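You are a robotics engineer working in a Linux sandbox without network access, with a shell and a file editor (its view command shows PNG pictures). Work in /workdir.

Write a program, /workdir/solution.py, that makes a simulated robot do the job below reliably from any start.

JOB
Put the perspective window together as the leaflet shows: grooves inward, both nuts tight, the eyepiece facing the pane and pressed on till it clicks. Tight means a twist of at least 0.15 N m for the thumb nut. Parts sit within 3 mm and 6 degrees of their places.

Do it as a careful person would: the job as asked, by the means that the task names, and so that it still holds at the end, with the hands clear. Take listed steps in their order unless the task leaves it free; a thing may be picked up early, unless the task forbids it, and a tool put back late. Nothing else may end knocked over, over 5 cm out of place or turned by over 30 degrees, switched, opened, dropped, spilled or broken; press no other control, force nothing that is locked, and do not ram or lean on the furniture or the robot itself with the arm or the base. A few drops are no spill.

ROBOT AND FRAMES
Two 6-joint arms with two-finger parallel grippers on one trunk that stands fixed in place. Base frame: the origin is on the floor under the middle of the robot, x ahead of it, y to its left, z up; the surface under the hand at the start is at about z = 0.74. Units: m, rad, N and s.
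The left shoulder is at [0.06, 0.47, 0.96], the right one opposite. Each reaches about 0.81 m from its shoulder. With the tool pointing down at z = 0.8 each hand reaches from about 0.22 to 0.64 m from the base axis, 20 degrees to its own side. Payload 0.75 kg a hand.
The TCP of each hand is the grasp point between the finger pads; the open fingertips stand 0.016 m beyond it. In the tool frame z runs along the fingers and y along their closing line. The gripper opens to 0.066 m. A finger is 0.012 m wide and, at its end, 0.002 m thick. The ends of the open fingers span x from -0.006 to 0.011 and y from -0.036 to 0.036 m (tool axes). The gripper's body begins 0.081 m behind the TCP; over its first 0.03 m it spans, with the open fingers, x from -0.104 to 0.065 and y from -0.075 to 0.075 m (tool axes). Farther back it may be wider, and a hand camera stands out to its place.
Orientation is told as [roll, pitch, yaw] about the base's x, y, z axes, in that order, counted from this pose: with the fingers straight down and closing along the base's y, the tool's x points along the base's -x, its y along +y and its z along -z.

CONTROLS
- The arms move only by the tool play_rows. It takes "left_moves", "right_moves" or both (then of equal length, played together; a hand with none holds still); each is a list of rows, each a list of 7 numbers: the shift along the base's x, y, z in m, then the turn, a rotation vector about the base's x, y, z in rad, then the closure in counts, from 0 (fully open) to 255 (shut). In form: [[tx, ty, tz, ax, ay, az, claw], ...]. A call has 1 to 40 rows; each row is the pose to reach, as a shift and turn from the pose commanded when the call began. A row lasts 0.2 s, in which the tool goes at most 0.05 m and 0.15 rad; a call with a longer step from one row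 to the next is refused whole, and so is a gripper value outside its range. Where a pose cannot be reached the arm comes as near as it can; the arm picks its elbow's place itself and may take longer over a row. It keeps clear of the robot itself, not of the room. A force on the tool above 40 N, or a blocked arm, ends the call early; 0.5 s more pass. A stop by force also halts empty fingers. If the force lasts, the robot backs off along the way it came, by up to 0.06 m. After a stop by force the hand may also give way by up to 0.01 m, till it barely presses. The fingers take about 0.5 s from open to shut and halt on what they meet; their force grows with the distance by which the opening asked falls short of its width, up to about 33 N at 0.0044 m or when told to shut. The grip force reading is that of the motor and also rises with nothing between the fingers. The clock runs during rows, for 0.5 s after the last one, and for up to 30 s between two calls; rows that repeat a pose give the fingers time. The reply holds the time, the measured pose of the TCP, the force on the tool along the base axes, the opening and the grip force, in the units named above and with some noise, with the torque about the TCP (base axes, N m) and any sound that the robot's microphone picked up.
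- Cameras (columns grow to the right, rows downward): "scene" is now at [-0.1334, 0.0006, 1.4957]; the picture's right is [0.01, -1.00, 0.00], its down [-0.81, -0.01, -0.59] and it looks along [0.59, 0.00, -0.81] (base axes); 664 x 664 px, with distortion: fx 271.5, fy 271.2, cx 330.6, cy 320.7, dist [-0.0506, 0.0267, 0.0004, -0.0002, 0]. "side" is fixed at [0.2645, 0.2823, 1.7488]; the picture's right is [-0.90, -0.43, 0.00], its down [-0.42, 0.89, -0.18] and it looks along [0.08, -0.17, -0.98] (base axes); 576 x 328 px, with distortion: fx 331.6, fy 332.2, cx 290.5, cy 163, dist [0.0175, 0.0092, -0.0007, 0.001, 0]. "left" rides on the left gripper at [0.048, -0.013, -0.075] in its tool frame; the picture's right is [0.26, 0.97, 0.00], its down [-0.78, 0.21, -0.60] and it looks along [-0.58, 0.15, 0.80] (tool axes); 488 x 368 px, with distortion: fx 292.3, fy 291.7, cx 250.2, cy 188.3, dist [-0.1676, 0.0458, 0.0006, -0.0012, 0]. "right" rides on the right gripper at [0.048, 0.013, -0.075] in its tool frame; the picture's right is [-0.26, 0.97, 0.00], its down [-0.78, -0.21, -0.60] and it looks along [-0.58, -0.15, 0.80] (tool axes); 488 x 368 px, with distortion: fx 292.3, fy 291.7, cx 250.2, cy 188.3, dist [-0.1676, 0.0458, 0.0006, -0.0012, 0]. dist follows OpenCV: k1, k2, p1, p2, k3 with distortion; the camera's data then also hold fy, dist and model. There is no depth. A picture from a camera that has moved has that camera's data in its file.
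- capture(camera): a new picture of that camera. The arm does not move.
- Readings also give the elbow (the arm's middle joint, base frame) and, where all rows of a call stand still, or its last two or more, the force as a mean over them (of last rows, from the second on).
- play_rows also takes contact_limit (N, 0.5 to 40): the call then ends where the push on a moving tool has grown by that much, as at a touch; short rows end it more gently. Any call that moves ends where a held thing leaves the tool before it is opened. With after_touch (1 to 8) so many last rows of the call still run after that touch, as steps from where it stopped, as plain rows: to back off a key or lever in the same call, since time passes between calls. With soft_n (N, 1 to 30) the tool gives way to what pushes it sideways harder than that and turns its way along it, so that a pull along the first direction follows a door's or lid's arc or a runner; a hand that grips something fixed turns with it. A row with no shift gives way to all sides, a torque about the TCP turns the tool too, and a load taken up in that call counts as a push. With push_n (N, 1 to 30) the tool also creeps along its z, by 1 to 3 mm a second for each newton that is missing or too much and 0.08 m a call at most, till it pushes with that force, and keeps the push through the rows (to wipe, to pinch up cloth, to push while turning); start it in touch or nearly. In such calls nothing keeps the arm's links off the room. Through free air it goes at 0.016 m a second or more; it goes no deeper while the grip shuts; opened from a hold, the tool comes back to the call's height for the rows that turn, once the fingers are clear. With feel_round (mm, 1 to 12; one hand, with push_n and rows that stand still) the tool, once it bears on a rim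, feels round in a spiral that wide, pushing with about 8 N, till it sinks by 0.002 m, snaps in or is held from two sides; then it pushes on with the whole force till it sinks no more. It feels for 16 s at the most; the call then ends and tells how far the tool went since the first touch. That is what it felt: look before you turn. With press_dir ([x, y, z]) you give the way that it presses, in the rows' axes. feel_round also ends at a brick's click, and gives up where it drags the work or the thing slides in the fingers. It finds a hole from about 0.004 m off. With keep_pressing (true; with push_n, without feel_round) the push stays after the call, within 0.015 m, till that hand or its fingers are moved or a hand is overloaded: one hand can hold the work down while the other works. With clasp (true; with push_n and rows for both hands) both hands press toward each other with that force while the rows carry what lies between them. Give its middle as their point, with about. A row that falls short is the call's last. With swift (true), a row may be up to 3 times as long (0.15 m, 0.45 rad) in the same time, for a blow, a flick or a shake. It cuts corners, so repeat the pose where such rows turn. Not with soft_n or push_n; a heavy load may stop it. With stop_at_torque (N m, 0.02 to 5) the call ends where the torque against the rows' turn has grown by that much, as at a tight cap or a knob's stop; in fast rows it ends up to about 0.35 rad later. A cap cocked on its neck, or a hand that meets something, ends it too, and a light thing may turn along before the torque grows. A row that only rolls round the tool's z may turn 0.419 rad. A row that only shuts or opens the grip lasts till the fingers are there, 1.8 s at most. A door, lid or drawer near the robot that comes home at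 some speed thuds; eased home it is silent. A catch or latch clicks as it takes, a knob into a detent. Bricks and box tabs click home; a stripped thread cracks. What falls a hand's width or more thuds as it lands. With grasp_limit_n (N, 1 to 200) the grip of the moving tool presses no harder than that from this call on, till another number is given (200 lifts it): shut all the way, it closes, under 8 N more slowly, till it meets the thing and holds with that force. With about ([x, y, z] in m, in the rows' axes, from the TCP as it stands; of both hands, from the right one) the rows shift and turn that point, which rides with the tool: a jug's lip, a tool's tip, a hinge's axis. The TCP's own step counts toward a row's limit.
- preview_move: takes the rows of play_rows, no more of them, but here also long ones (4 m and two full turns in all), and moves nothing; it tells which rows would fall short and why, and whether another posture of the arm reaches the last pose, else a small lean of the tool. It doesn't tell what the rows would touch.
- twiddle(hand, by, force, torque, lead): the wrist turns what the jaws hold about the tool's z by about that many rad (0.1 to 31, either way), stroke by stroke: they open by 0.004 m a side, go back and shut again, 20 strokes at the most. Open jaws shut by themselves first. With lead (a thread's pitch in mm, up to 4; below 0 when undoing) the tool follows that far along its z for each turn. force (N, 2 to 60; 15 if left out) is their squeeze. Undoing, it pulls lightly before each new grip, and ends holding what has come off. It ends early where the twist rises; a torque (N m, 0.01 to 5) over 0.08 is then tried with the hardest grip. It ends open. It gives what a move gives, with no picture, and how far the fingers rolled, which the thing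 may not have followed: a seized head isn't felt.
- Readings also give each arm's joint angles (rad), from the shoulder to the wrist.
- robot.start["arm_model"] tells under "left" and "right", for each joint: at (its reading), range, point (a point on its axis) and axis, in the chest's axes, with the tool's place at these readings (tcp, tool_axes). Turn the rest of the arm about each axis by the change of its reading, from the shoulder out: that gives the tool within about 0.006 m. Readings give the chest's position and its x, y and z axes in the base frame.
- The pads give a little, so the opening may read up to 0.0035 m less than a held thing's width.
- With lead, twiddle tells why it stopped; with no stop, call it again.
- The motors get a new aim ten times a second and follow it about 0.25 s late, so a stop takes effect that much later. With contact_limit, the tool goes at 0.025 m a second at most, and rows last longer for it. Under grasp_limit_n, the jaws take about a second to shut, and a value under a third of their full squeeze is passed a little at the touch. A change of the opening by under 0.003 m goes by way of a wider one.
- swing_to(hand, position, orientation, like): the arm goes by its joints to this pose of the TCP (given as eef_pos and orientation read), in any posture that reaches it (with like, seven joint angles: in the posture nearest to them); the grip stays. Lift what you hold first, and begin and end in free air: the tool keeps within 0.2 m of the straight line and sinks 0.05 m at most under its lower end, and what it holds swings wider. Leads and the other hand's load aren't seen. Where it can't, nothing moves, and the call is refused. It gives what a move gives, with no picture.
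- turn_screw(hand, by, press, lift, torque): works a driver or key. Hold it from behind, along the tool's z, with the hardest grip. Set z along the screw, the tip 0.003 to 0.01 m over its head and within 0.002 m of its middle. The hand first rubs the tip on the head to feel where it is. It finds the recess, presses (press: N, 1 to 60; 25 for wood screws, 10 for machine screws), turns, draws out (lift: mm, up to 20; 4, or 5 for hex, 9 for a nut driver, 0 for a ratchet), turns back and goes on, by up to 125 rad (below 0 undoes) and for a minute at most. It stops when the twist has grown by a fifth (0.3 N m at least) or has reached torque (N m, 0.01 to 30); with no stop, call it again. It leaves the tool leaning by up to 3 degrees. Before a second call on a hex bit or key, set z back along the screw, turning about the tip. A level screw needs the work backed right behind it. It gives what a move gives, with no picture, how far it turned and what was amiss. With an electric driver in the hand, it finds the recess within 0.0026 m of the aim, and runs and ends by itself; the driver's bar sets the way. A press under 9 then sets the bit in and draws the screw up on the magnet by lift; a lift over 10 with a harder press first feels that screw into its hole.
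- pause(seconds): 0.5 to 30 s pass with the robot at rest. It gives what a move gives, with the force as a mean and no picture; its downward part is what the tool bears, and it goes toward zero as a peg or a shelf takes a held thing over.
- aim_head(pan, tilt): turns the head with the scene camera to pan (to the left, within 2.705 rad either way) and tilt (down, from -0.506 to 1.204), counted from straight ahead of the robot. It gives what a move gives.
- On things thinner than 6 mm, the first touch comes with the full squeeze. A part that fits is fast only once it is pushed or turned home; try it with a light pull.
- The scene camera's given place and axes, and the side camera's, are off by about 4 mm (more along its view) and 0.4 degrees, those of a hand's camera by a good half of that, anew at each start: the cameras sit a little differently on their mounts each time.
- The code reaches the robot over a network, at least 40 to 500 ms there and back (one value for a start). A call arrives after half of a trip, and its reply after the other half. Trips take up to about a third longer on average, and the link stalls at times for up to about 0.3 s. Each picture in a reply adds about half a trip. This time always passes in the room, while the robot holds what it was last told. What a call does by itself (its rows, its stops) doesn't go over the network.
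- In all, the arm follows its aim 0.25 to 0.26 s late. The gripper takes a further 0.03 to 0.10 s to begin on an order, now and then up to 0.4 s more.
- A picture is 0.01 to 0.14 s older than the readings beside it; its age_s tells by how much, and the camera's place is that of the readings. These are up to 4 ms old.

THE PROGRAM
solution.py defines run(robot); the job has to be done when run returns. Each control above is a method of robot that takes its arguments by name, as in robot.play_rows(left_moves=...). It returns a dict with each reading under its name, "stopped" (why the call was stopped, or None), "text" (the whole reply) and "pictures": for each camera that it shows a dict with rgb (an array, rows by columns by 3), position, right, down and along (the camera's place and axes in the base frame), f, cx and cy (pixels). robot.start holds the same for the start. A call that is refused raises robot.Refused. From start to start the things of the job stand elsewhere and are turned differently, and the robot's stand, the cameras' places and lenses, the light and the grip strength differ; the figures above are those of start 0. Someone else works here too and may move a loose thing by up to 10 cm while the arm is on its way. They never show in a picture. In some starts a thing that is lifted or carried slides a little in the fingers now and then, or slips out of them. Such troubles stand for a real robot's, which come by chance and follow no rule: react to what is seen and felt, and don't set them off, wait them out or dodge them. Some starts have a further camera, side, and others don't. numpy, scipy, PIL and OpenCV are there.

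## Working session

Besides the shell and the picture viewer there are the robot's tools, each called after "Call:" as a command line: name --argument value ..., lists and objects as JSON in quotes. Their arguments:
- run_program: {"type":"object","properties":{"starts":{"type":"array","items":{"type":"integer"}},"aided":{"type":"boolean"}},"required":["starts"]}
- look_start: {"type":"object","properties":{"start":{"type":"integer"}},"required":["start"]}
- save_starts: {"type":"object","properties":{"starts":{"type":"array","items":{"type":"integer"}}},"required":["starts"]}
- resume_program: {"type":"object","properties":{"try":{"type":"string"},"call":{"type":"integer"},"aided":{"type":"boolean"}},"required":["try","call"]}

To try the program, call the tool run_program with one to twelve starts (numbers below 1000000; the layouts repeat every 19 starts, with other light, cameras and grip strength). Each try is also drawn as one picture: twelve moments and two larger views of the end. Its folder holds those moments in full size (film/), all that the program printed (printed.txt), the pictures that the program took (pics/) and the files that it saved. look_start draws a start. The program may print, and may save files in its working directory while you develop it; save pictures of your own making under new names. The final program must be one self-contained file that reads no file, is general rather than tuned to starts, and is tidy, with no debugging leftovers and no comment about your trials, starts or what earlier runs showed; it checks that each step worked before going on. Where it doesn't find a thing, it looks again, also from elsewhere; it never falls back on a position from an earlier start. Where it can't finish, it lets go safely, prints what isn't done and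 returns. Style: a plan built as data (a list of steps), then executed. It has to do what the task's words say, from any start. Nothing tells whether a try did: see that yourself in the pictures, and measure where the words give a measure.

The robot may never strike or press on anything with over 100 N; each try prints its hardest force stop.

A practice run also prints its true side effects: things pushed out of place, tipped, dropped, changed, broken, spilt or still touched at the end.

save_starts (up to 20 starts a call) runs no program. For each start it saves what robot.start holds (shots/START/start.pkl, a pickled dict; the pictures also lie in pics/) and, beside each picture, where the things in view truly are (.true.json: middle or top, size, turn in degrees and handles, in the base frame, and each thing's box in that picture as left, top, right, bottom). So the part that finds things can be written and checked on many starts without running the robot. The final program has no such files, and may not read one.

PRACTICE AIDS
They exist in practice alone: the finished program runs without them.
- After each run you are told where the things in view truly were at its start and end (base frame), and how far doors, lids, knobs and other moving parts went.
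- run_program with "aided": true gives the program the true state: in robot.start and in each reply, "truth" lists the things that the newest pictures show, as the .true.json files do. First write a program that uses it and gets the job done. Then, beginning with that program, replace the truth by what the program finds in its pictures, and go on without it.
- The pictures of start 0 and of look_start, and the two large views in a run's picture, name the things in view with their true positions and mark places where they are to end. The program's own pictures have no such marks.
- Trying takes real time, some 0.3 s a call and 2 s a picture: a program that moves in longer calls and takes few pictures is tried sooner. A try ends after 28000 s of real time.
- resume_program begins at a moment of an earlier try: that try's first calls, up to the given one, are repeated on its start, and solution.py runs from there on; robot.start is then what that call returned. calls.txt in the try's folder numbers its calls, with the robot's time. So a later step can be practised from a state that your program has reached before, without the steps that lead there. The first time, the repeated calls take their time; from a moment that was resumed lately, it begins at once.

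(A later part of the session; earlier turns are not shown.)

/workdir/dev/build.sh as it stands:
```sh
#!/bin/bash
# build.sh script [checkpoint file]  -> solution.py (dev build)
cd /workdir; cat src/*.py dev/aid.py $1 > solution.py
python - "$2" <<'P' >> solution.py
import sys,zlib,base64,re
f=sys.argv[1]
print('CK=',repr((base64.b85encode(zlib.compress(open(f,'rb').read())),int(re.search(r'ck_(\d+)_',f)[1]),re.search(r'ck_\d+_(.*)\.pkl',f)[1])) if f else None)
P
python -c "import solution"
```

```bash
cd /workdir && cat src/10_hands.py src/11_fitting.py
```

```text
# ---------------------------------------------------------------- taking hold

LEANS = np.arange(-0.9, 0.91, 0.15)


@dataclass
class Handling:
    """How a kind of part is held and put in."""
    height: float  # where it is pinched, above its foot
    depth: float  # and how far beyond the TCP
    width: float
    sides: int  # from how many sides it can be pinched
    turns: int  # in how many turns it fits its seat
    lift: float  # how deep it stands in its holder
    entry: float  # how far above its seat it first touches
    corner: tuple = (0.0, 0.0)  # the corner of its foot that goes in first
    tilt: float = 0.0  # by how much that corner is tipped down
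    push: float = 3.0  # the force that sends it home

    @property
    def gape(self):
        return self.width + 0.024

    @property
    def holds(self):
        """Tool poses in the part's frame."""
        return np.array([pose((0, 0, self.height), tool_axes(2 * np.pi * k / self.sides, lean)) @ pose((0, 0, -self.depth))
                         for k in range(self.sides) for lean in LEANS])


HANDLING = {'upright': Handling(0.108, 0.002, 0.020, 4, 1, 0.014, TENON, (0.0065, 0.0065), 0.16, 10),
            'pane': Handling(0.108, 0.004, 0.004, 2, 2, 0.020, 0.120, (0.0725, 0), 0.05),
            'rail': Handling(0.005, 0.006, 0.020, 2, 2, 0.0, 0.021),
            'nut': Handling(0.0115, 0.009, 0.025, 10, 10, 0.0, 0.011),
            'post': Handling(0.036, 0.005, 0.016, 4, 4, 0.0, TENON, (0.005, 0.005), 0.2, 10),
            'eyepiece': Handling(0.029, 0.008, 0.006, 2, 2, 0.0, 0.010, push=8)}
SEATS = {'first upright': ('upright', flat(-MORTISE_X, MORTISE_Y, BASE_TOP - TENON)),
         'second upright': ('upright', flat(MORTISE_X, MORTISE_Y, BASE_TOP - TENON, np.pi)),
         'pane': ('pane', flat(0, MORTISE_Y, BASE_TOP)),
         'rail': ('rail', flat(0, MORTISE_Y, BASE_TOP - TENON + UPRIGHT_TOP)),
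         'first nut': ('nut', flat(STUD_X - MORTISE_X, MORTISE_Y, BASE_TOP - TENON + UPRIGHT_TOP + RAIL_THICK)),
         'second nut': ('nut', flat(MORTISE_X - STUD_X, MORTISE_Y, BASE_TOP - TENON + UPRIGHT_TOP + RAIL_THICK)),
         'post': ('post', flat(0, SIGHT_Y, BASE_TOP - TENON)),
         'eyepiece': ('eyepiece', flat(0, SIGHT_Y, BASE_TOP - TENON + POST_TOP))}
PORTABLE = ('nut', 'post', 'eyepiece')


def claw_for(width):
    return int(np.clip(255 * (1 - width / OPEN), 0, 255))


def hover_height(kind):
    """How far above its hold the hand is clear of the part."""
    return np.max(SHAPES[kind].boxes, (0, 1))[2] - HANDLING[kind].height + 0.035


def hand_gaps(tools, width, obstacles):
    """For each tool pose, the least gap between the hand and the table or an obstacle."""
    balls = hand_balls(width)
    centres = apply_each(tools, balls[:, :3])
    gaps = centres[..., 2] - TABLE
    for shape, m in obstacles:
        near = norm(tools[..., :3, 3] - m[:3, 3]) < np.abs(shape.boxes).max() * 1.8 + 0.2
        gaps[near] = np.minimum(gaps[near], shape.distance(apply(inv(m), centres[near])))
    return (gaps - balls[:, 3]).min(-1)


def reach_costs(side, tools, heights):
    return np.max([strain(solve(side, raised(tools, h))) for h in heights], 0)


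def standing_costs(kind, side, places, obstacles):
    """The cost of each hold (last axis) for taking up or setting down a part at each place."""
    how = HANDLING[kind]
    tools = places[..., None, :, :] @ how.holds
    costs = 0.5 * reach_costs(side, tools, (0, hover_height(kind))) + 0.7 * (1 + tools[..., 2, 2])
    some = np.isfinite(costs)
    gaps = np.min([hand_gaps(raised(tools[some], h), how.gape, obstacles) for h in (0, 0.025)], 0)
    costs[some] += np.where(gaps > -0.001, 0, np.inf)
    return costs


def seating_costs(seat, side, bases):
    """The cost of each turn and hold (last two axes) for putting a part in, with the base at each pose."""
    (kind, place), home = SEATS[seat], flat(0, 0, TABLE)
    how, built = HANDLING[kind], list(SEATS.values())[:list(SEATS).index(seat)]
    tools = (place @ turned(how.turns))[:, None] @ how.holds
    lean = 1 + tools[..., 2, 2]
    usable = hand_gaps(home @ tools, how.gape, [(SHAPES[k], home @ m) for k, m in [('base', np.eye(4)), *built]]) > -0.001
    if kind == 'nut':
        straight = reach_costs(side, bases @ pose(place[:3, 3] + 0.02 * UP, FINGERS_DOWN), (0, how.entry + 0.012))
        return np.where(lean < 1e-6, straight[..., None, None], np.inf)
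    costs = np.full(bases.shape[:-2] + usable.shape, np.inf)
    costs[..., usable] = reach_costs(side, bases[..., None, :, :] @ tools[usable], (0, how.entry + 0.015)) + lean[usable]
    return costs


def loose_parts(job, kind):
    return [t.name for t in job.world.known() if t.kind == kind and t.name not in job.fitted.values()]


def pick(job, name, side, hold):
    world, arm, thing = job.world, job.arms[side], job.world.things[name]
    how, before, rest = HANDLING[thing.kind], world.where(name), thing.parent
    job.go(side, raised(before @ hold, hover_height(thing.kind)), claw_for(how.gape))
    seen = job.look(side, name if rest is None else None)
    if name not in seen and rest not in seen:
        raise Trouble('the %s is not recognised from above' % name)
    if norm(between(before, world.where(name))[3:]) > 0.3:
        raise Trouble('the %s is turned otherwise than it seemed' % name)
    arm.glide(raised(world.where(name) @ hold, 0.002))
    arm.settle(world.where(name) @ hold, 0.0012)
    arm.grip(255, grasp_limit_n=200)
    if not holding(arm, thing.kind):
        raise Trouble('the fingers did not close on the %s' % name)
    world.unsettle(name, arm.tool, (0.0007, 0.002, 0.0005, 0.02, 0.01, 0.03))
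    world.hand_over(name, side)
    # Flat pads put a part midway between them and square to them.
    world.fuse(lambda: world.relative(world.frame(name), world.frame(side)), hold,
               np.diag(1 / np.square([1, 0.0005, 1, 0.01, 10, 10 if thing.kind == 'nut' else 0.01])))
    if rest:
        world.loosen(world.root(rest), (0.002, 0.002, 0, 0, 0, 0.02))
    arm.rise(0.025 + (how.entry if rest == 'base' else how.lift))
    job.look(side)
    keep_hold(job, name)


def holding(arm, kind):
    return abs(arm.width - HANDLING[kind].width + 0.001) < min(0.003, HANDLING[kind].width / 2)


def keep_hold(job, name):
    thing = job.world.things[name]
    if not holding(job.arms[thing.parent], thing.kind):
        job.world.lose(name)
        raise Trouble('the %s has slipped out of the fingers' % name)


def set_down(job, name, place):
    world, thing = job.world, job.world.things[name]
    arm, how = job.arms[thing.parent], HANDLING[thing.kind]

    def tool_at(height):
        return raised(place, height) @ inv(world.where(name)) @ arm.tool

    job.go(arm.side, tool_at(0.025))
    keep_hold(job, name)
    job.look(arm.side)
    arm.work([(tool_at(0.004), FREE, 4), (tool_at(-0.001), -1.5 * UP, 5)])
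    arm.grip(claw_for(how.gape))
    m = world.where(name)
    world.put(name, None, flat(*m[:2, 3], TABLE, yaw_of(m)), (0.002, 0.002, 0.0002, 0.002, 0.002, 0.05))
    arm.rise(hover_height(thing.kind))


# ---------------------------------------------------------------- putting in

STROKE, TIGHT = 2.75, 0.25


class Fitting:
    """Leads a held part into its seat. Poses of the part are given in the seat's frame."""

    def __init__(self, job, name, seat):
        self.job, self.world, self.name, self.seat = job, job.world, name, seat
        thing = self.world.things[name]
        self.arm, self.how = job.arms[thing.parent], HANDLING[thing.kind]
        self.force, self.clicked = FREE, False
        corners = [np.array([*self.how.corner, 0]) * (a, b, 0) for a in (1, -1) for b in (1, -1)]
        self.corner = min(corners, key=self.strain_at)
        self.way = self.corner / max(norm(self.corner), 1e-9)

    @property
    def frame(self):
        return self.world.where('base') @ self.seat

    @property
    def place(self):
        """Where the leading corner is, from where it belongs."""
        return apply(inv(self.frame) @ self.world.where(self.name), self.corner) - self.corner

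    @property
    def point(self):
        return apply(inv(self.arm.tool) @ self.world.where(self.name), self.corner)

    def strain_at(self, corner):
        tipped = pose(self.how.entry * UP, rot(np.cross(UP, corner) / max(norm(corner), 1e-9) * self.how.tilt))
        return strain(solve(self.arm.side, self.frame @ tipped @ inv(self.world.where(self.name)) @ self.arm.tool))

    def tool_at(self, place, tilt=0.0):
        part = pose(place + self.corner, rot(np.cross(UP, self.way) * tilt)) @ pose(-self.corner)
        return self.frame @ part @ inv(self.world.where(self.name)) @ self.arm.tool

    def over(self, gap):
        return self.tool_at((self.how.entry + gap) * UP - 0.003 * self.way, self.how.tilt)

    def move(self, place, tilt, force, rows):
        force = self.frame[:3, :3] @ force
        reply = self.arm.work([(self.tool_at(place, tilt), force, rows)], self.point, self.force)
        self.force, self.clicked = force, self.clicked or 'snap' in str(reply.get('heard'))
        print('     at', self.place * 1000, rel(self.job, self.name, self.seat)[3:], reply.get('heard', ''))
        if reply['stopped']:
            raise Trouble('the %s would not go in: %s' % (self.name, reply['stopped']))

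    def line_up(self):
        job, arm = self.job, self.arm
        job.go(arm.side, self.over(0.012))
        keep_hold(job, self.name)
        print(brief(job.look(arm.side), self.name, 'base'), self.place * 1000)
        ahead = solve(arm.side, np.array([self.over(0.012), self.over(0), self.tool_at(FREE)]))
        print(brief(job.inspect(MATE[arm.side], self.name, 'base', other=ahead), self.name, 'base'), self.place * 1000, self.world.doubt('base', self.name) * 1000)
        arm.settle(self.over(0.003), 0.0008, self.point)
        for side in SIDES:
            print(brief(job.look(side), self.name, 'base'), self.place * 1000, self.world.doubt('base', self.name) * 1000)
        keep_hold(job, self.name)
        if norm(apply(arm.tool, self.point) - apply(self.over(0.003), self.point)) > 0.0015:
            arm.settle(self.over(0.003), 0.0008, self.point)

    def enter(self):
        how = self.how
        mouth = how.entry * UP
        self.move(mouth - 0.003 * self.way - 0.001 * UP, how.tilt, -1.5 * UP, 5)
        for push in (0.3, 0.8, 1.3, 1.8):
            if self.place[2] < how.entry - 0.003 and self.place @ self.way > -0.001:
                break
            self.move(mouth - 0.003 * UP, how.tilt, push * self.way - 2 * UP, 4)
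        if how.tilt:
            self.move(self.place * (1, 1, 0) + mouth - 0.006 * UP, 0, -2 * UP, 10)
        if self.place[2] > how.entry - 0.002:
            raise Trouble('the %s did not enter' % self.name)

    def send_home(self):
        aside = self.place * (1, 1, 0)
        self.move(aside, 0, -2 * UP, 4 + int(self.how.entry / 0.005))
        self.move(aside, 0, -self.how.push * UP, 4)
        self.move(self.place, 0, FREE, 4)
        if self.place[2] > 0.003:
            raise Trouble('the %s did not go home' % self.name)

    def screw_on(self):
        """Runs the nut down with a grip that slips at the seat, then tightens it while pressing the frame down."""
        arm, claw = self.arm, claw_for(0.036)
        self.move(0.010 * UP, 0, -1.5 * UP, 5)
        self.move(0.008 * UP, 0, -2.5 * UP, 4)
        if norm(self.place[:2]) > 0.003:
            raise Trouble('the nut is beside its stud')
        arm.roll(STROKE)
        print('     first', self.place * 1000)
        self.world.hand_over(self.name, 'base')
        for _ in range(3):
            for stroke in range(12):
                self.regrip(claw)
                arm.grip(255, grasp_limit_n=5)
                if not holding(arm, 'nut'):
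                    raise Trouble('the nut is not on its stud')
                if arm.roll(STROKE)['stopped']:
                    break
            print('     strokes', stroke, (arm.tool[:3, 3] - self.frame[:3, 3]) * 1000)
            self.regrip(claw)
            arm.grip(255, grasp_limit_n=200)
            arm.work([(arm.tool, -15 * UP, 5)])
            reply = arm.roll(arm.aim[5] + 1.9, 0.05, stop_at_torque=TIGHT)
            if 'torque' in str(reply['stopped']):
                return
            arm.relax()
        raise Trouble('the nut does not get tight')

    def regrip(self, claw):
        arm = self.arm
        arm.grip(claw)
        arm.roll(-STROKE)
        target = pose(self.frame[:3, 3] + 0.0215 * UP, tool_axes(yaw_of(arm.tool @ pose(axes=FINGERS_DOWN))))
        if norm(target[:3, 3] - arm.tool[:3, 3]) > 0.0025:
            arm.settle(target, 0.0015, tries=2)

    def let_go(self):
        """Opens the hand, draws it back and makes sure that the part sits in its place."""
        job, world, arm = self.job, self.world, self.arm
        kind = world.things[self.name].kind
        arm.grip(claw_for(self.how.gape))
        world.loosen('base', (0.004, 0.004, 0, 0, 0, 0.03))
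        world.put(self.name, 'base', self.seat, (0.0006, 0.0006, 0.003, 0.02, 0.02, 0.03))
        arm.rise(hover_height(kind))
        seen = job.look(MATE[arm.side])
        if self.name not in seen:
            job.park(arm.side)
            seen = job.inspect(MATE[arm.side], self.name, 'base')
        off = between(self.frame, world.where(self.name))
        print('   sits', brief(seen, self.name, 'base'), off * 1000)
        if self.name not in seen or norm(off[:3]) > 0.0025 or norm(off[3:5 if kind == 'nut' else 6]) > 0.08:
            raise Trouble('the %s does not sit in its place' % self.name)
        world.constrain('base', self.name, self.seat, (0.0004, 0.0004, 0.0004, 0.02, 0.02, 0.02))
```

```bash
cd /workdir && cat src/12_layout.py src/13_plan.py dev/aid.py dev/full.py
```

```text
# ---------------------------------------------------------------- making room and bringing things within reach

BASE_HALF = np.array([0.105, 0.078])


def slide(start, ends, shares):
    """Poses of the base (share, end) on its straight way over the table."""
    shares = np.reshape(shares, (-1, 1))
    x, y = (start[i, 3] + shares * (ends[..., i, 3] - start[i, 3]) for i in (0, 1))
    return flat(x, y, TABLE, yaw_of(start) + shares * wrap(yaw_of(ends) - yaw_of(start)))


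def base_gaps(bases, points):
    """Distance of each point from the base's outline, for each pose of the base."""
    local = (points[:, :2] - bases[..., None, :2, 3]) @ bases[..., :2, :2]
    return norm((abs(local) - BASE_HALF).clip(0))


def footprint(world, name):
    points = apply(world.where(name), world.things[name].shape.skin(0.02))
    return np.unique(points[:, :2].round(2), axis=0)


def strangers(job):
    """What stands on the table apart from the base."""
    return [t for t in job.world.known() if job.world.root(t.name) != 'base' and t.parent not in SIDES]


def work_costs(job, bases):
    """How hard the remaining steps are with the base at each pose."""
    world, total = job.world, np.zeros(len(bases))
    for seat in sorted(set(SEATS) - set(job.fitted), key=lambda seat: SEATS[seat][0] != 'nut'):
        kind, some, options = SEATS[seat][0], total < 6, []
        for side in SIDES:
            taking = np.min([standing_costs(kind, side, world.where(name), world.obstacles([name])) if world.things[name].parent not in SIDES
                             else np.zeros(len(HANDLING[kind].holds)) for name in loose_parts(job, kind)], 0)
            taking = np.minimum(taking, 0.5) if kind in PORTABLE else taking
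            if np.isfinite(taking).any():
                options.append((seating_costs(seat, side, bases[some]) + taking).min((1, 2)))
        total[some] += np.min(options, 0) if options else np.inf
    return total


def choose_stand(job):
    """Where the base should stand, or None if it stands well enough."""
    world, now = job.world, job.world.where('base')
    x, y, yaw = grid((0.3, 0.54, 0.02), (-0.2, 0.21, 0.025), (0, 6.2, np.pi / 12)).T
    bases = flat(x, y, TABLE, yaw)
    swing = abs(wrap(yaw - yaw_of(now)))
    costs = 0.7 + 3 * norm(bases[:, :2, 3] - now[:2, 3]) + 0.3 * swing + 0.4 * (swing > 1.3)
    overhang = -inset(job.table, apply_each(bases, grid((-1, 2, 2), (-1, 2, 2), (0, 1)) * [*BASE_HALF, 0])).min(1)
    costs += np.where(overhang > 0.025, np.inf, 15 * (overhang + 0.015).clip(0))
    for thing in strangers(job):
        some, points = np.isfinite(costs), footprint(world, thing.name)
        gaps = base_gaps(slide(now, bases[some], np.linspace(0.15, 1, 6)), points).min((0, 2))
        if thing.kind in PORTABLE:
            costs[some] += 0.5 * (gaps < 0.035)
        else:
            least = min(0.02, base_gaps(now, points).min() - 0.003)
            costs[some] += np.where(gaps < least, np.inf, 20 * (0.04 - gaps).clip(0))
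    some = np.isfinite(costs)
    bases = np.concatenate([[now], bases[some]])
    costs = np.r_[0, costs[some]] + work_costs(job, bases)
    if not np.isfinite(costs.min()):
        raise Trouble('there is no place for the base from which the parts are within reach')
    print('stand', costs[0], costs.min(), bases[costs.argmin()][:2, 3] * 1000, np.degrees(yaw_of(bases[costs.argmin()])))
    return bases[costs.argmin()] if costs.argmin() else None


@dataclass
class Pinch:
    """How the shut fingers of one hand bear on an edge of the base."""
    side: str
    line: np.ndarray  # a frame on the base, whose y axis runs out through both fingertips
    reach: float  # where on that axis the edge is
    swivel: float
    lean: float

    def tools(self, bases, gap):
        tools = bases @ self.line @ pose((0, self.reach + np.sign(self.reach) * gap, 0.011))
        tools[..., :3, :3] = tool_axes(bearing(tools[..., :3, 3] - SHOULDER[self.side]) + self.swivel, self.lean)
        return tools @ pose(-0.016 * UP)


def choose_pinch(job, goal):
    """How two hands can slide the base toward a goal: the pose reached and the two pinches."""
    world, now, options = job.world, job.world.where('base'), []
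    others = world.obstacles(['base'] + [t.name for t in strangers(job) if t.kind in PORTABLE])

    def cost(pinch, way):
        tools = pinch.tools(way, 0.01)
        gap = hand_gaps(raised(tools, 0.01), 0, [(shape, raised(m, 0.01)) for shape, m in others]).min()
        if gap < 0.003 or hand_gaps(raised(tools[:1], 0.01), 0, [(SHAPES['base'], raised(now, 0.01))]) < -0.003:
            return np.inf
        return reach_costs(pinch.side, tools, (0, 0.05)).max() + abs(pinch.lean - 0.35) + 0.3 * abs(pinch.swivel) + 40 * max(0.01 - gap, 0)

    for share, k, offset in itertools.product((1, 0.8, 0.6, 0.45, 0.3), range(4), (0, 0.7, -0.7)):
        way, line = slide(now, goal, np.linspace(0, share, 5))[:, 0], turned(4)[k] @ pose((offset * BASE_HALF[k % 2], 0, 0))
        slant = 1 - (way @ line)[:, 1, 1].min()
        total = 3 * (1 - share) + slant + 0.4 * abs(offset)
        if slant < 0.7 and total < min([option[0] for option in options], default=np.inf):
            pinches = [min((Pinch(side, line, sign * BASE_HALF[1 - k % 2], swivel, lean) for swivel in (0, 0.6, -0.6)
                            for lean in (0.15, 0.35, 0.55, 0.75)), key=lambda pinch: cost(pinch, way))
                       for side, sign in zip(SIDES, (1, -1))]
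            left, right = (solve(pinch.side, pinch.tools(way[::2], 0)) for pinch in pinches)
            if all(world.clearance('left', a, 0, obstacles=(), other=[b]) > -0.005 for a, b in zip(left, right)):
                options.append((total + sum(cost(pinch, way) for pinch in pinches), way[-1], pinches))
    if not np.isfinite(min([option[0] for option in options], default=np.inf)):
        raise Trouble('the hands cannot get at the base to move it')
    return min(options, key=lambda option: option[0])[1:]


def slide_base(job, end, pinches):
    """Pinches the base between the shut fingers of both hands and slides it over the table."""
    world, line = job.world, pinches[0].line

    def both(bases, gaps, **options):
        paths = {p.side: [p.tools(m, gap) for m, gap in zip(bases, gaps)] for p in pinches}
        rows = {side + '_moves': [[*map(float, m[:3, 3] - path[0][:3, 3]), *map(float, rotvec(m @ inv(path[0]))), 255]
                                  for m in path[1:]] for side, path in paths.items()}
        return job.call('play_rows', **rows, **options)

    def felt():
        left, right = (apply(job.arms[side].tool, 0.016 * UP) for side in SIDES)
        return flat(*(left + right)[:2] / 2, TABLE, bearing(left - right) - np.pi / 2) @ inv(line)

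    for p in pinches:
        job.arms[p.side].travel(raised(p.tools(world.where('base'), 0.012), 0.05), 255)
        job.look(p.side)
    now = world.where('base')
    for p in pinches:
        job.arms[p.side].glide(raised(p.tools(now, 0.01), 0.003))
        job.arms[p.side].settle(p.tools(now, 0.01), 0.003, tries=2)
    both([now] * 4, (0.01, 0.007, 0.004, 0.004))
    both([now] * 7, [0] * 7, clasp=True, push_n=5)
    for _ in range(3):
        miss = between(felt(), end)
        print('   felt', felt()[:2, 3] * 1000, round(np.degrees(yaw_of(felt()))), miss[[0, 1, 5]] * 1000, np.array([apply(a.tool, 0.016 * UP)[2] for a in job.arms.values()]) * 1000)
        far = norm(miss[:2]) + 0.1 * abs(miss[5])
        if far < 0.008:
            break
        way = slide(felt(), end, np.r_[np.linspace(0, 1, min(int(far / 0.01) + 3, 37)), 1, 1])[:, 0]
        if both(way, [0] * len(way), clasp=True, push_n=5)['stopped']:
            break
    now = felt()
    both([now] * 5, (0, 0.008, 0.016, 0.024, 0.024))
    world.put('base', None, now, (0.007, 0.007, 0.0002, 0.002, 0.002, 0.06))
    for arm in job.arms.values():
        arm.relax()
        arm.rise(0.05)
    for side in SIDES:
        job.park(MATE[side])
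        job.inspect(side, 'base', side)


def move_part(job, name, bases, seats):
    """Sets a small part down where it is out of the way of the base and easy to take to one of the seats."""
    world, kind = job.world, job.world.things[name].kind
    spots = grid((0.2, 0.62, 0.025), (-0.5, 0.51, 0.025), (TABLE, 1))
    others = np.vstack([footprint(world, t.name) for t in strangers(job) if t.name != name])
    room = np.minimum(cdist(spots[:, :2], others).min(1), base_gaps(bases, spots).min(0))
    free = (room > 0.05) & (inset(job.table, spots) > 0.035)
    spots, room = spots[free], room[free]
    places = flat(spots[:, :1], spots[:, 1:2], TABLE, np.arange(0, 6.2, np.pi / 4))
    base = 0.5 * norm(spots - world.where(name)[:3, 3]) + 8 * (0.09 - room).clip(0)
    taking = {side: standing_costs(kind, side, world.where(name), world.obstacles([name])) for side in SIDES}
    later = {side: np.min([seating_costs(seat, side, bases[-1]).min(0) for seat in seats], 0) for side in SIDES}
    reach = {side: 0.5 * reach_costs(side, places[:, :, None] @ HANDLING[kind].holds, (0, hover_height(kind))) for side in SIDES}
    onward = np.min([(reach[side] + later[side]).min(-1) for side in SIDES], 0).clip(0, 4)
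    costs = np.array([reach[side] + 2 * taking[side] + (base[:, None] + onward)[..., None] for side in SIDES])
    obstacles = world.obstacles([name])
    for k in np.argsort(costs, None)[:300]:
        s, spot, turn, hold = np.unravel_index(k, costs.shape)
        tool = places[spot, turn] @ HANDLING[kind].holds[hold]
        if np.isfinite(costs.flat[k]) and hand_gaps(tool[None], HANDLING[kind].gape, obstacles)[0] > -0.001:
            print('move', name, SIDES[s], places[spot, turn][:2, 3] * 1000, costs.flat[k], onward[spot, turn])
            pick(job, name, SIDES[s], HANDLING[kind].holds[hold])
            return set_down(job, name, places[spot, turn])
    raise Trouble('there is no way to move the %s' % name)


def examine(job, name):
    """A close look at a part from the nearer hand; what only seemed to be that part is dismissed."""
    world, thing = job.world, job.world.things[name]
    for side in sorted(SIDES, key=lambda side: norm(world.where(name)[:3, 3] - SHOULDER[side])):
        job.park(MATE[side])
        if name in job.inspect(side, name, side, (0, 0, HANDLING[thing.kind].height), closely=True):
            return
    if thing.vague:
        job.dismissed.append(apply(world.where(name), thing.core))
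    world.lose(name)
    raise Trouble('the %s is not recognised from close by' % name)


def stand_base(job):
    """Brings the base to where the hands can do the remaining steps."""
    world = job.world
    for _ in range(6):
        goal = choose_stand(job)
        if goal is None:
            return
        end, pinches = choose_pinch(job, goal)
        way = slide(world.where('base'), goal, np.linspace(0, 1, 10))[:, 0]
        tips = np.concatenate([p.tools(slide(way[0], end, np.linspace(0, 1, 8))[:, 0], gap) for p in pinches for gap in (0, 0.02)])
        for thing in [t for t in strangers(job) if t.kind in PORTABLE]:
            m = world.where(thing.name)
            if base_gaps(way[1:], m[None, :3, 3]).min() < 0.04 or hand_gaps(raised(tips, 0.03), 0, [(thing.shape, raised(m, 0.03))]).min() < 0.015:
                examine(job, thing.name)
                move_part(job, thing.name, way, [seat for seat in SEATS if SEATS[seat][0] == thing.kind and seat not in job.fitted])
        for side in SIDES:
            job.park(side)
        slide_base(job, end, pinches)
    raise Trouble('the base does not get to where it is needed')


# ---------------------------------------------------------------- the steps

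def find_parts(job):
    job.survey()
    for side in SIDES:
        job.park(MATE[side])
        for _ in range(2):
            job.inspect(side, 'base', side, closely=True)


def best_carry(job, name, seat):
    """The easiest way to take a part to a seat: cost, hand and hold."""
    world, kind = job.world, SEATS[seat][0]
    costs = np.array([standing_costs(kind, side, world.where(name), world.obstacles([name]))
                      + seating_costs(seat, side, world.where('base')).min(0) for side in SIDES])
    side, hold = np.unravel_index(costs.argmin(), costs.shape)
    return costs.min(), SIDES[side], HANDLING[kind].holds[hold]


def fetch(job, seat):
    """Gets a part for the seat into a hand, by way of the table if it has to."""
    world, kind = job.world, SEATS[seat][0]
    for name in loose_parts(job, kind):
        if world.things[name].parent in SIDES:
            return name
    if not work_costs(job, world.where('base')[None])[0] < 4:
        stand_base(job)
    name = min(loose_parts(job, kind), key=lambda name: (min(best_carry(job, name, seat)[0], 9), norm(world.where(name)[:2, 3])))
    for _ in range(3):
        examine(job, name)
        cost, side, hold = best_carry(job, name, seat)
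        print('carry', name, side, round(cost, 2), hold[:3, 2])
        if cost < (1.8 if kind in PORTABLE else np.inf):
            pick(job, name, side, hold)
            return name
        if kind not in PORTABLE:
            break
        move_part(job, name, world.where('base')[None], [seat])
    raise Trouble('the %s cannot be taken to its place' % name)


def fit(job, seat):
    world, (kind, place) = job.world, SEATS[seat]
    name = fetch(job, seat)
    arm = job.arms[world.things[name].parent]
    seats = place @ turned(40 if kind == 'nut' else HANDLING[kind].turns)
    tools = world.where('base') @ seats @ inv(world.where(name)) @ arm.tool
    if kind == 'nut':
        costs = abs(solve(arm.side, tools)[:, 5] + 2.4)
    else:
        built = world.obstacles()
        costs = reach_costs(arm.side, tools, (0, HANDLING[kind].entry + 0.015)).clip(0, 9) + 9 * (hand_gaps(tools, HANDLING[kind].gape, built) < -0.003)
    fitting = Fitting(job, name, seats[costs.argmin()])
    fitting.line_up()
    if kind == 'nut':
        fitting.screw_on()
    else:
        fitting.enter()
        fitting.send_home()
    if kind == 'eyepiece' and not fitting.clicked:
        raise Trouble('the eyepiece has not clicked')
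    fitting.let_go()
    job.fitted[seat] = name


def clear_hands(job):
    for side in SIDES:
        job.park(side)


def recover(job):
    """Draws the hands back from whatever went wrong and finds what has gone missing."""
    world = job.world
    for side, arm in job.arms.items():
        for thing in world.carried(side):
            if not holding(arm, thing.kind):
                world.lose(thing.name)
        arm.relax()
        load = world.carried(side)
        if not load and arm.tool[2, 3] < TABLE + 0.2:
            arm.grip(claw_for(arm.width + 0.012))
        height = TABLE + 0.2 - min([arm.tool[2, 3]] + [world.where(t.name)[2, 3] for t in load])
        if height > 0:
            arm.play([arm.aim_for(arm.lifted(arm.joints, h)) for h in np.arange(0.01, height + 0.01, 0.01)])
    world.loosen('base', (0.003, 0.003, 0, 0, 0, 0.02))
    job.survey()


@dataclass
class Step:
    title: str
    action: callable
    arguments: tuple = ()
    attempts: int = 5


PLAN = [Step('find the parts', find_parts),
        Step('set the base within reach', stand_base),
        *(Step('put the %s in its place' % seat, fit, (seat,)) for seat in SEATS),
        Step('take the hands away', clear_hands)]


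def carry_out(job, step):
    for attempt in range(step.attempts):
        try:
            if attempt:
                recover(job)
            step.action(job, *step.arguments)
            return True
        except (Trouble, job.robot.Refused) as trouble:
            print('%s: %s' % (step.title, trouble))
    return False


def run(robot):
    job = Job(robot)
    for number, step in enumerate(PLAN):
        if not carry_out(job, step):
            print('not done:', ', '.join(step.title for step in PLAN[number:]))
            return
    print('The perspective window is put together.')
import pickle
np.set_printoptions(precision=1,suppress=True,linewidth=200)
TN={'window base':'base','grooved upright':'upright','grid pane':'pane','top rail':'rail','sight post':'post','thumb nut':'nut'}
def truths(lst):
    out={}; cnt={}
    for t in sorted(lst,key=lambda t:t['centre'][1]):
        k=TN.get(t['name'],t['name'])
        if k in('upright','nut'): cnt[k]=cnt.get(k,0)+1; k=f'{k} {cnt[k]}'
        out[k]=flat(*t['centre'][:2],t['foot_top_z'][0],np.radians(t['yaw']))
    return out
def lookpose(job,side,target,dist,axes,v=-0.15):
    m=job.world.mounts[side]; d=axes@m[:3,:3]@np.array([0,v,1.]); d/=norm(d)
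    return pose(np.array(target)-d*dist-axes@m[:3,3],axes)
import copy
LOG=[]
_take=Job.take_in; _match=World.match; _call=Job.call
def take_in(self,camera,picture):
    v=_take(self,camera,picture)
    p=dict(picture); p['rgb']=cv2.imencode('.png',np.asarray(p['rgb']))[1]
    LOG.append(dict(cam=camera,pic=p,before=state(self.world),res={},t=self.reply['t'])); return v
def state(w): return dict(x=w.x.copy(),cov=w.cov.copy(),rd=dict(w.readings),wd=dict(w.widths),mounts=dict(w.mounts),th={n:(t.parent,t.anchor.copy(),t.found) for n,t in w.things.items()})
def match(self,view,name,*a):
    f=_match(self,view,name,*a)
    if f and LOG and (name not in LOG[-1]["res"] or f["fit"]>LOG[-1]["res"][name]["fit"]): LOG[-1]["res"][name]=f
    return f
CALLS=[]
def call(self,control,**kw):
    r=_call(self,control,**kw)
    CALLS.append(dict(c=control,kw=kw,aim={s:np.copy(a.aim) for s,a in self.arms.items()},rd=dict(self.world.readings),r={k:v for k,v in r.items() if k not in('pictures','truth')}))
    if r['stopped'] or any(k in kw for k in('feel_round','push_n')) or control=='twiddle':
        print(f"   [{r['t']}] {control}",{k:v for k,v in kw.items() if 'moves' not in k and k!='press_dir'},'stopped:',r['stopped'],'|',' ; '.join(l for l in r['text'].split('\n') if not l.startswith(('left_','right_','chest','head','t:','left joints','right joints','stopped'))))
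    return r
Job.take_in=take_in; World.match=match; Job.call=call
def savelog(): pickle.dump(LOG,open('log.pkl','wb')); pickle.dump(CALLS,open('calls.pkl','wb'))
def show(seen): return ' '.join(f"{n}:{f['fit']:.2f}/{f['surprise']:.0f}" for n,f in seen.items())
def aided_init(job):
    tr=truths(job.robot.start['truth'])
    for n in job.world.things:
        if n in tr: job.world.put(n,None,tr[n],(.001,.001,.0001,.001,.001,.01))
    for n,t in job.world.things.items():
        if t.kind in RESTS and n in tr and RESTS[t.kind] in tr: job.world.put(n,RESTS[t.kind],inv(tr[RESTS[t.kind]])@tr[n],(.001,.001,.0002,.005,.005,.01))
    return tr
def rel(job,name,seat): return between(job.world.where('base')@seat,job.world.where(name))*1000
def truerel(job,name,seat):
    t=truths(job.robot.capture(camera='scene')['truth']); k=name.rstrip(' 12')
    return min((between(t['base']@seat,m)*1000 for n,m in t.items() if n.startswith(k)),key=lambda d:norm(d[:3]))
def brief(seen,*names): return ' '.join(f"{n}:{seen[n]['fit']:.2f}/{seen[n]['surprise']:.0f}" if n in seen else n+':-' for n in names)

class Counted:
    def __init__(self,robot,n=0): self.r=robot; self.n=n; self.start=robot.start; self.Refused=robot.Refused
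    def __getattr__(self,k):
        def f(**kw):
            self.n+=1; return getattr(self.r,k)(**kw)
        return f
def checkpoint(job,tag):
    r=job.robot; job.robot=None; views=job.views; reply=job.reply; job.reply={k:v for k,v in reply.items() if k not in('pictures','truth')}
    d=dict(job.__dict__); d.pop('views'); d.pop('world'); d['arms']={s:{k:v for k,v in a.__dict__.items() if k not in('job','world')} for s,a in job.arms.items()}
    d['w']={k:v for k,v in job.world.__dict__.items() if k!='things'}; d['things']={n:{k:v for k,v in t.__dict__.items() if k!='shape'} for n,t in job.world.things.items()}
    d['lens']={s:dict(f=v.focal[0],fy=v.focal[1],cx=v.centre[0],cy=v.centre[1],dist=v.dist,size=tuple(v.size)) for s,v in views.items()}
    pickle.dump(d,open(f'ck_{r.n}_{tag.replace(" ","")}.pkl','wb')); job.robot=r; job.reply=reply; print('== checkpoint',tag,'call',r.n,'t',reply['t'])
def restore(robot,blob,n):
    import base64,zlib
    d=pickle.loads(zlib.decompress(base64.b85decode(blob))); job=Job.__new__(Job); job.world=w=World(THINGS); w.__dict__.update(d.pop('w'))
    for k,t in d.pop('things').items(): w.things[k].__dict__.update(t)
    arms=d.pop('arms'); lens=d.pop('lens'); job.__dict__.update(d); job.robot=Counted(robot,n); job.arms={s:Arm(job,s) for s in SIDES}
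    for s in SIDES: job.arms[s].__dict__.update(arms[s])
    job.views={s:View(s,dict(l,rgb=np.zeros((l['size'][1],l['size'][0],3),np.uint8),position=(0,0,0),right=(1,0,0),down=(0,1,0),along=(0,0,1))) for s,l in lens.items()}
    return job
import time as _t
def truthline(job):
    try: t=truths(job.robot.capture(camera='scene')['truth'])
    except Exception as e: return 'no truth'
    if 'base' not in t: return 'no base'
    out=f"base {t['base'][:2,3]*1000} {np.degrees(yaw_of(t['base'])):.0f} est {between(t['base'],job.world.where('base'))[[0,1,5]]*1000}"
    for seat in list(job.fitted)[-1:]:
        k,m=SEATS[seat]; c=[between(t['base']@m,v) for n,v in t.items() if n.rstrip(' 12')==k]
        if c: d=min(c,key=lambda d:norm(d[:3])); out+=f" {seat} {d[:3]*1000} {np.degrees(d[5]):.0f}"
    return out
def run(robot):
  t0=_t.time()
  try:
    job=restore(robot,*CK[:2]) if CK else Job(Counted(robot))
    for k,step in enumerate(PLAN):
        if CK and k<int(CK[2]): continue
        checkpoint(job,str(k)); ok=carry_out(job,step); print('**',step.title,ok,truthline(job),f'real {_t.time()-t0:.0f} cpu {_t.process_time():.0f}')
        if not ok or k==STOP: break
  finally: savelog()
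STOP=99
```

```bash
cd /workdir && dev/build.sh dev/full.py && cat dev/see.py dev/calls.py dev/off.py
```

```text
import pickle,sys
from solution import *
from dev.off import tile,ortho
def loadlog(run): return pickle.load(open(f'/workdir/runs/{run}/log.pkl','rb'))
def view(e):
    p=dict(e['pic']); p['rgb']=cv2.imdecode(p['rgb'],1); return View(e['cam'],p)
def overlay(e,names=None,sc=2,crop=None,rot=False,dots=True,pad=25):
    v=view(e); im=cv2.resize(v.rgb[...,::-1],None,fx=sc,fy=sc,interpolation=cv2.INTER_CUBIC).copy(); box=None
    for n,f in e['res'].items():
        if names and n not in names: continue
        P,_=v.outline(SHAPES[n.rstrip(' 12')],f['pose'],()); U=(v.pixels(apply(f['pose'],P))+.5)*sc-.5
        if n==crop and len(U): box=(U.min(0)-pad*sc).clip(0).astype(int),(U.max(0)+pad*sc).astype(int)
        for u in U[::2] if dots else (): cv2.circle(im,(int(round(u[0]*8)),int(round(u[1]*8))),6,(255,0,255) if f['fit']>.45 else (0,0,255),-1,cv2.LINE_AA,3)
    if box is not None: im=im[box[0][1]:box[1][1],box[0][0]:box[1][0]]
    return np.ascontiguousarray(im[::-1,::-1]) if rot else im
if __name__=='__main__':
    L=loadlog(sys.argv[1])
    if len(sys.argv)==2:
        for i,e in enumerate(L): print(i,e['t'],e['cam'],' '.join(f"{n}:{f['fit']:.2f}/{f['surprise']:.0f}" for n,f in e['res'].items() if f['count']>25))
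    else:
        ims=[overlay(L[int(i)],sc=float(sys.argv[3]),rot=L[int(i)]['cam'] in SIDES) for i in sys.argv[4:]]
        for im,i in zip(ims,sys.argv[4:]): cv2.putText(im,f"{i} {L[int(i)]['cam']} {L[int(i)]['t']}",(3,14),0,.5,(0,255,255),1)
        tile(ims,int(sys.argv[2]))
import pickle,sys
from solution import *
def load(run): return pickle.load(open(f'/workdir/runs/{run}/calls.pkl','rb'))
def sag(side,q):
    class A: pass
    a=A(); a.side=side; return Arm.sag(a,q)
if __name__=='__main__':
  C=load(sys.argv[1]); side=sys.argv[2]
  for i,c in enumerate(C):
    if side+'_moves' in c['kw'] and int(sys.argv[3])<=i<int(sys.argv[4]):
        r=c['r']; q=c['rd'][side]; m=forward(side,q); J=joint_twists(side,q); F=np.array(r[side+'_force']); T=np.array(r[side+'_torque'])+np.cross(m[:3,3],F)
        print(i,r['t'],len(c['kw'][side+'_moves']),'pos',m[:3,3]*1000,'err',(q-c['aim'][side]-sag(side,q))*1000,'tau',J.T@np.r_[F,T],'F',F)
from solution import *
def draw(job,v,names,sc=2,extra=()):
    w=job.world; im=cv2.resize(v.rgb[...,::-1],None,fx=sc,fy=sc,interpolation=cv2.INTER_CUBIC).copy(); back=inv(w.eye(v)[0])
    items=[(w.things[n].shape,back@w.where(n),w.blockers(v,n)) for n in names if w.things[n].known]+list(extra)
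    for sh,m,bl in items:
        P,_=v.outline(sh,m,bl)
        for u in (v.pixels(apply(m,P))+.5)*sc-.5: cv2.circle(im,(int(round(u[0]*8)),int(round(u[1]*8))),5,(255,0,255),-1,cv2.LINE_AA,3)
    return im
def ortho(v,m,o,ex,ey,w,h,res,grid=0.01,gam=1):
    X,Y=np.meshgrid(np.arange(-w/2,w/2+1e-9,res),np.arange(h/2,-h/2-1e-9,-res))
    uv=v.pixels(apply(m,np.array(o)+X[...,None]*np.array(ex)+Y[...,None]*np.array(ey))).astype(np.float32)
    im=cv2.remap(v.rgb[...,::-1],uv,None,cv2.INTER_CUBIC); im=(255*(im/255.)**gam).astype(np.uint8)
    if grid:
        ox,oy=np.dot(o,ex),np.dot(o,ey)
        for a in np.arange(-30,31)*grid:
            for b in np.arange(-30,31)*grid:
                u=(int(round((a-ox+w/2)/res)),int(round((h/2-b+oy)/res))); cv2.circle(im,u,2 if abs(a)<1e-9 or abs(b)<1e-9 else 1,(255,255,0),-1)
    return im
def tile(ims,cols,out='/tmp/m.png'):
    H=max(i.shape[0] for i in ims);W=max(i.shape[1] for i in ims); rows=(len(ims)+cols-1)//cols
    M=np.zeros((H*rows,W*cols,3),np.uint8)
    for k,i in enumerate(ims): M[k//cols*H:k//cols*H+i.shape[0],k%cols*W:k%cols*W+i.shape[1]]=i
    cv2.imwrite(out,M)
def replay(st,names,verbose=True,only=None):
    pics,sag,tr,start=pickle.load(open(f'runs/011_start{st}/log.pkl','rb'))
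    class R: pass
    R.start=start; job=Job(R); w=job.world; out=[]
    for n in names: w.put(n,None,tr[n],(.0003,.0003,.00005,.0005,.0005,.005))
    for i,(tag,s,p,rd,wd) in enumerate(pics):
        for o in SIDES: job.read(o,forward(o,rd[o]))
        w.widths=wd; v=job.take_in(s,p); txt=''
        if tag=='pane' and 'pane holder' in names and pics[i-1][0]=='pane':
            w.loosen('pane holder',(.008,.008,0,0,0,.04))
        for n in names:
            f=w.match(v,n)
            if f:
                txt+=f" | {n} n{f['count']} {f['fit']:.2f} s{f['surprise']:.0f}"
                if f['fit']>0.5 and f['surprise']<40: w.accept(v,n,f)
        if verbose: print(i,tag,txt)
        out.append((v,w.eye(v)[0],{n:w.where(n) for n in list(names)+list(SIDES)},dict(wd)))
    return job,out,tr
```

Call:
run_program --starts '[6]' --aided true

```text
start 6: the program ran to its end; ended at 633 s after 304 calls; force stops 0; side effects: none; picture: runs/027_start6/film.png
truly, at the start (base frame, m): window base middle [0.4, -0.013, 0.751], turned 96.0 degrees; grooved upright middle [0.426, 0.348, 0.825], turned -173.0 degrees; grooved upright middle [0.432, 0.293, 0.825], turned -173.0 degrees; grid pane middle [0.447, -0.311, 0.805], turned -101.0 degrees; top rail middle [0.304, -0.343, 0.759], turned -113.0 degrees; sight post middle [0.627, 0.153, 0.769], turned -174.0 degrees; thumb nut middle [0.495, 0.161, 0.747], turned 35.0 degrees; thumb nut middle [0.27, 0.072, 0.747], turned 73.0 degrees; eyepiece middle [0.549, -0.05, 0.76], turned 53.0 degrees; pane holder middle [0.447, -0.311, 0.753], turned -101.0 degrees; upright holder middle [0.432, 0.293, 0.751], turned -83.0 degrees; rail rest middle [0.304, -0.343, 0.747], turned -113.0 degrees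; leaflet middle [0.732, -0.103, 0.873], turned -99.0 degrees
truly, at the end (base frame, m): window base middle [0.398, -0.01, 0.751], turned 94.0 degrees; grooved upright middle [0.345, 0.062, 0.825], turned -86.0 degrees; grooved upright middle [0.356, -0.09, 0.825], turned 95.0 degrees; grid pane middle [0.399, -0.028, 0.764], turned -24.0 degrees; top rail middle [0.304, -0.343, 0.759], turned -113.0 degrees; sight post middle [0.627, 0.153, 0.769], turned -174.0 degrees; thumb nut middle [0.495, 0.161, 0.747], turned 35.0 degrees; thumb nut middle [0.27, 0.072, 0.747], turned 73.0 degrees; eyepiece middle [0.549, -0.05, 0.76], turned 53.0 degrees; pane holder middle [0.446, -0.311, 0.753], turned -102.0 degrees; rail rest middle [0.304, -0.343, 0.747], turned -113.0 degrees; upright holder middle [0.431, 0.293, 0.751], turned -83.0 degrees; leaflet middle [0.732, -0.103, 0.873], turned -99.0 degrees
ht 1 left 0.23 [-0.4  0.  -0.9]
upright 1:0.70/0 base:0.96/0 [-1.6 -2.8 27.7]
upright 1:0.68/3 base:0.91/2 [-1.7 -2.5 27.2] [0.3 0.2 0.2 1.8 3.2 3.6]
upright 1:0.75/0 base:0.94/1 [-1.9 -2.9 16.7] [0.5 0.2 0.3 1.8 4.5 3.3]
upright 1:0.67/1 base:0.91/1 [-1.9 -2.8 16.7] [0.3 0.2 0.2 1.6 3.2 3.3]
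     at [-1.8 -4.6 12.8] [-122.8  113.4   -6.3] 
     at [-0.6 -2.3 12.8] [-120.4  115.8   -0.6] 
     at [ 2.1  0.9 11.4] [-111.5  107.4   -4.5] 
     at [2.2 1.3 8.2] [-109.5  102.9    0.8] 
     at [4.2 4.2 2.8] [ 1.1 -9.3 -2.9] 
     at [3.9 3.9 0.1] [-3.3 -0.2 -4.7] 
     at [ 4.7  3.2 -0.1] [-10.6  -4.1  -3.2] 
     at [4.4 3.3 0.6] [-6.  -0.2 -5.4] 
   sits upright 1:0.82/0 base:0.86/1 [ 0.2  0.  -0.  -0.3 -2.4  1.6]
** put the first upright in its place True base [399. -13.] 95 est [ 1.4 -3.2  0.6] first upright [1.  0.7 0. ] 0 real 120 cpu 36
== checkpoint 3 call 46 t 115.7
carry upright 2 left 0.03 [ 0.  0. -1.]
upright 2:0.57/0 base:0.93/1 [ 0.5 -2.6 26.6]
upright 2:0.65/0 base:0.78/3 [ 1.1 -2.1 27. ] [0.2 0.2 0.2 2.6 1.5 3.8]
upright 2:0.55/0 base:0.92/1 [ 1.2 -2.2 15.6] [0.1 0.2 0.3 2.7 1.6 3.7]
upright 2:0.72/3 base:0.77/1 [ 1.3 -2.1 15.9] [0.1 0.2 0.2 2.6 1.4 3.7]
     at [ 2.7 -1.2 13. ] [-108.6 -116.3    0.1] 
     at [-1.  -0.4  9.6] [-115.8 -109.2   -1.9] 
     at [-3.   0.1  5.3] [-0.4  8.2 -0.6] 
     at [-2.9  0.5  0.8] [2.6 3.2 1.4] 
     at [-2.  -0.1  0.3] [-4.4 -5.9  2.4] 
     at [-2.  -0.1  1. ] [-0.4  2.1  4.4] 
   sits upright 2:0.66/1 base:0.73/0 [-0.1  0.1  0.2  4.4 -0.6 23.7]
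** put the second upright in its place True base [398. -10.] 94 est [ 0.3 -3.5  8.8] second upright [0.5 0.2 0. ] 0 real 186 cpu 47
== checkpoint 4 call 77 t 191.9
carry pane right 0.07 [ 0.1  0.  -1. ]
pane:- base:0.86/1 [  2.9   0.6 130.6]
pane:0.68/16 base:0.91/1 [ -5.4  -3.1 132.2] [0.3 0.5 0.3 4.9 3.1 4.7]
   [235.5] play_rows {} stopped: stopped in row 9 (right hand): the held thing left the tool; the commanded pose is now the measured one | 
pane:- base:0.71/0 [  3.3  -0.1 123. ] [ 3.3  0.6  1.5  5.3 25.2  5.2]
pane:- base:0.76/0 [  4.1  -0.2 123.5] [ 3.3  0.6  1.5  5.3 25.2  5.3]
put the pane in its place: the pane has slipped out of the fingers
put the pane in its place: cannot find the pane
put the pane in its place: cannot find the pane
put the pane in its place: cannot find the pane
put the pane in its place: cannot find the pane
** put the pane in its place False base [398. -10.] 94 est [ 1.  -3.6  8.8] second upright [0.5 0.2 0. ] 0 real 574 cpu 146
```

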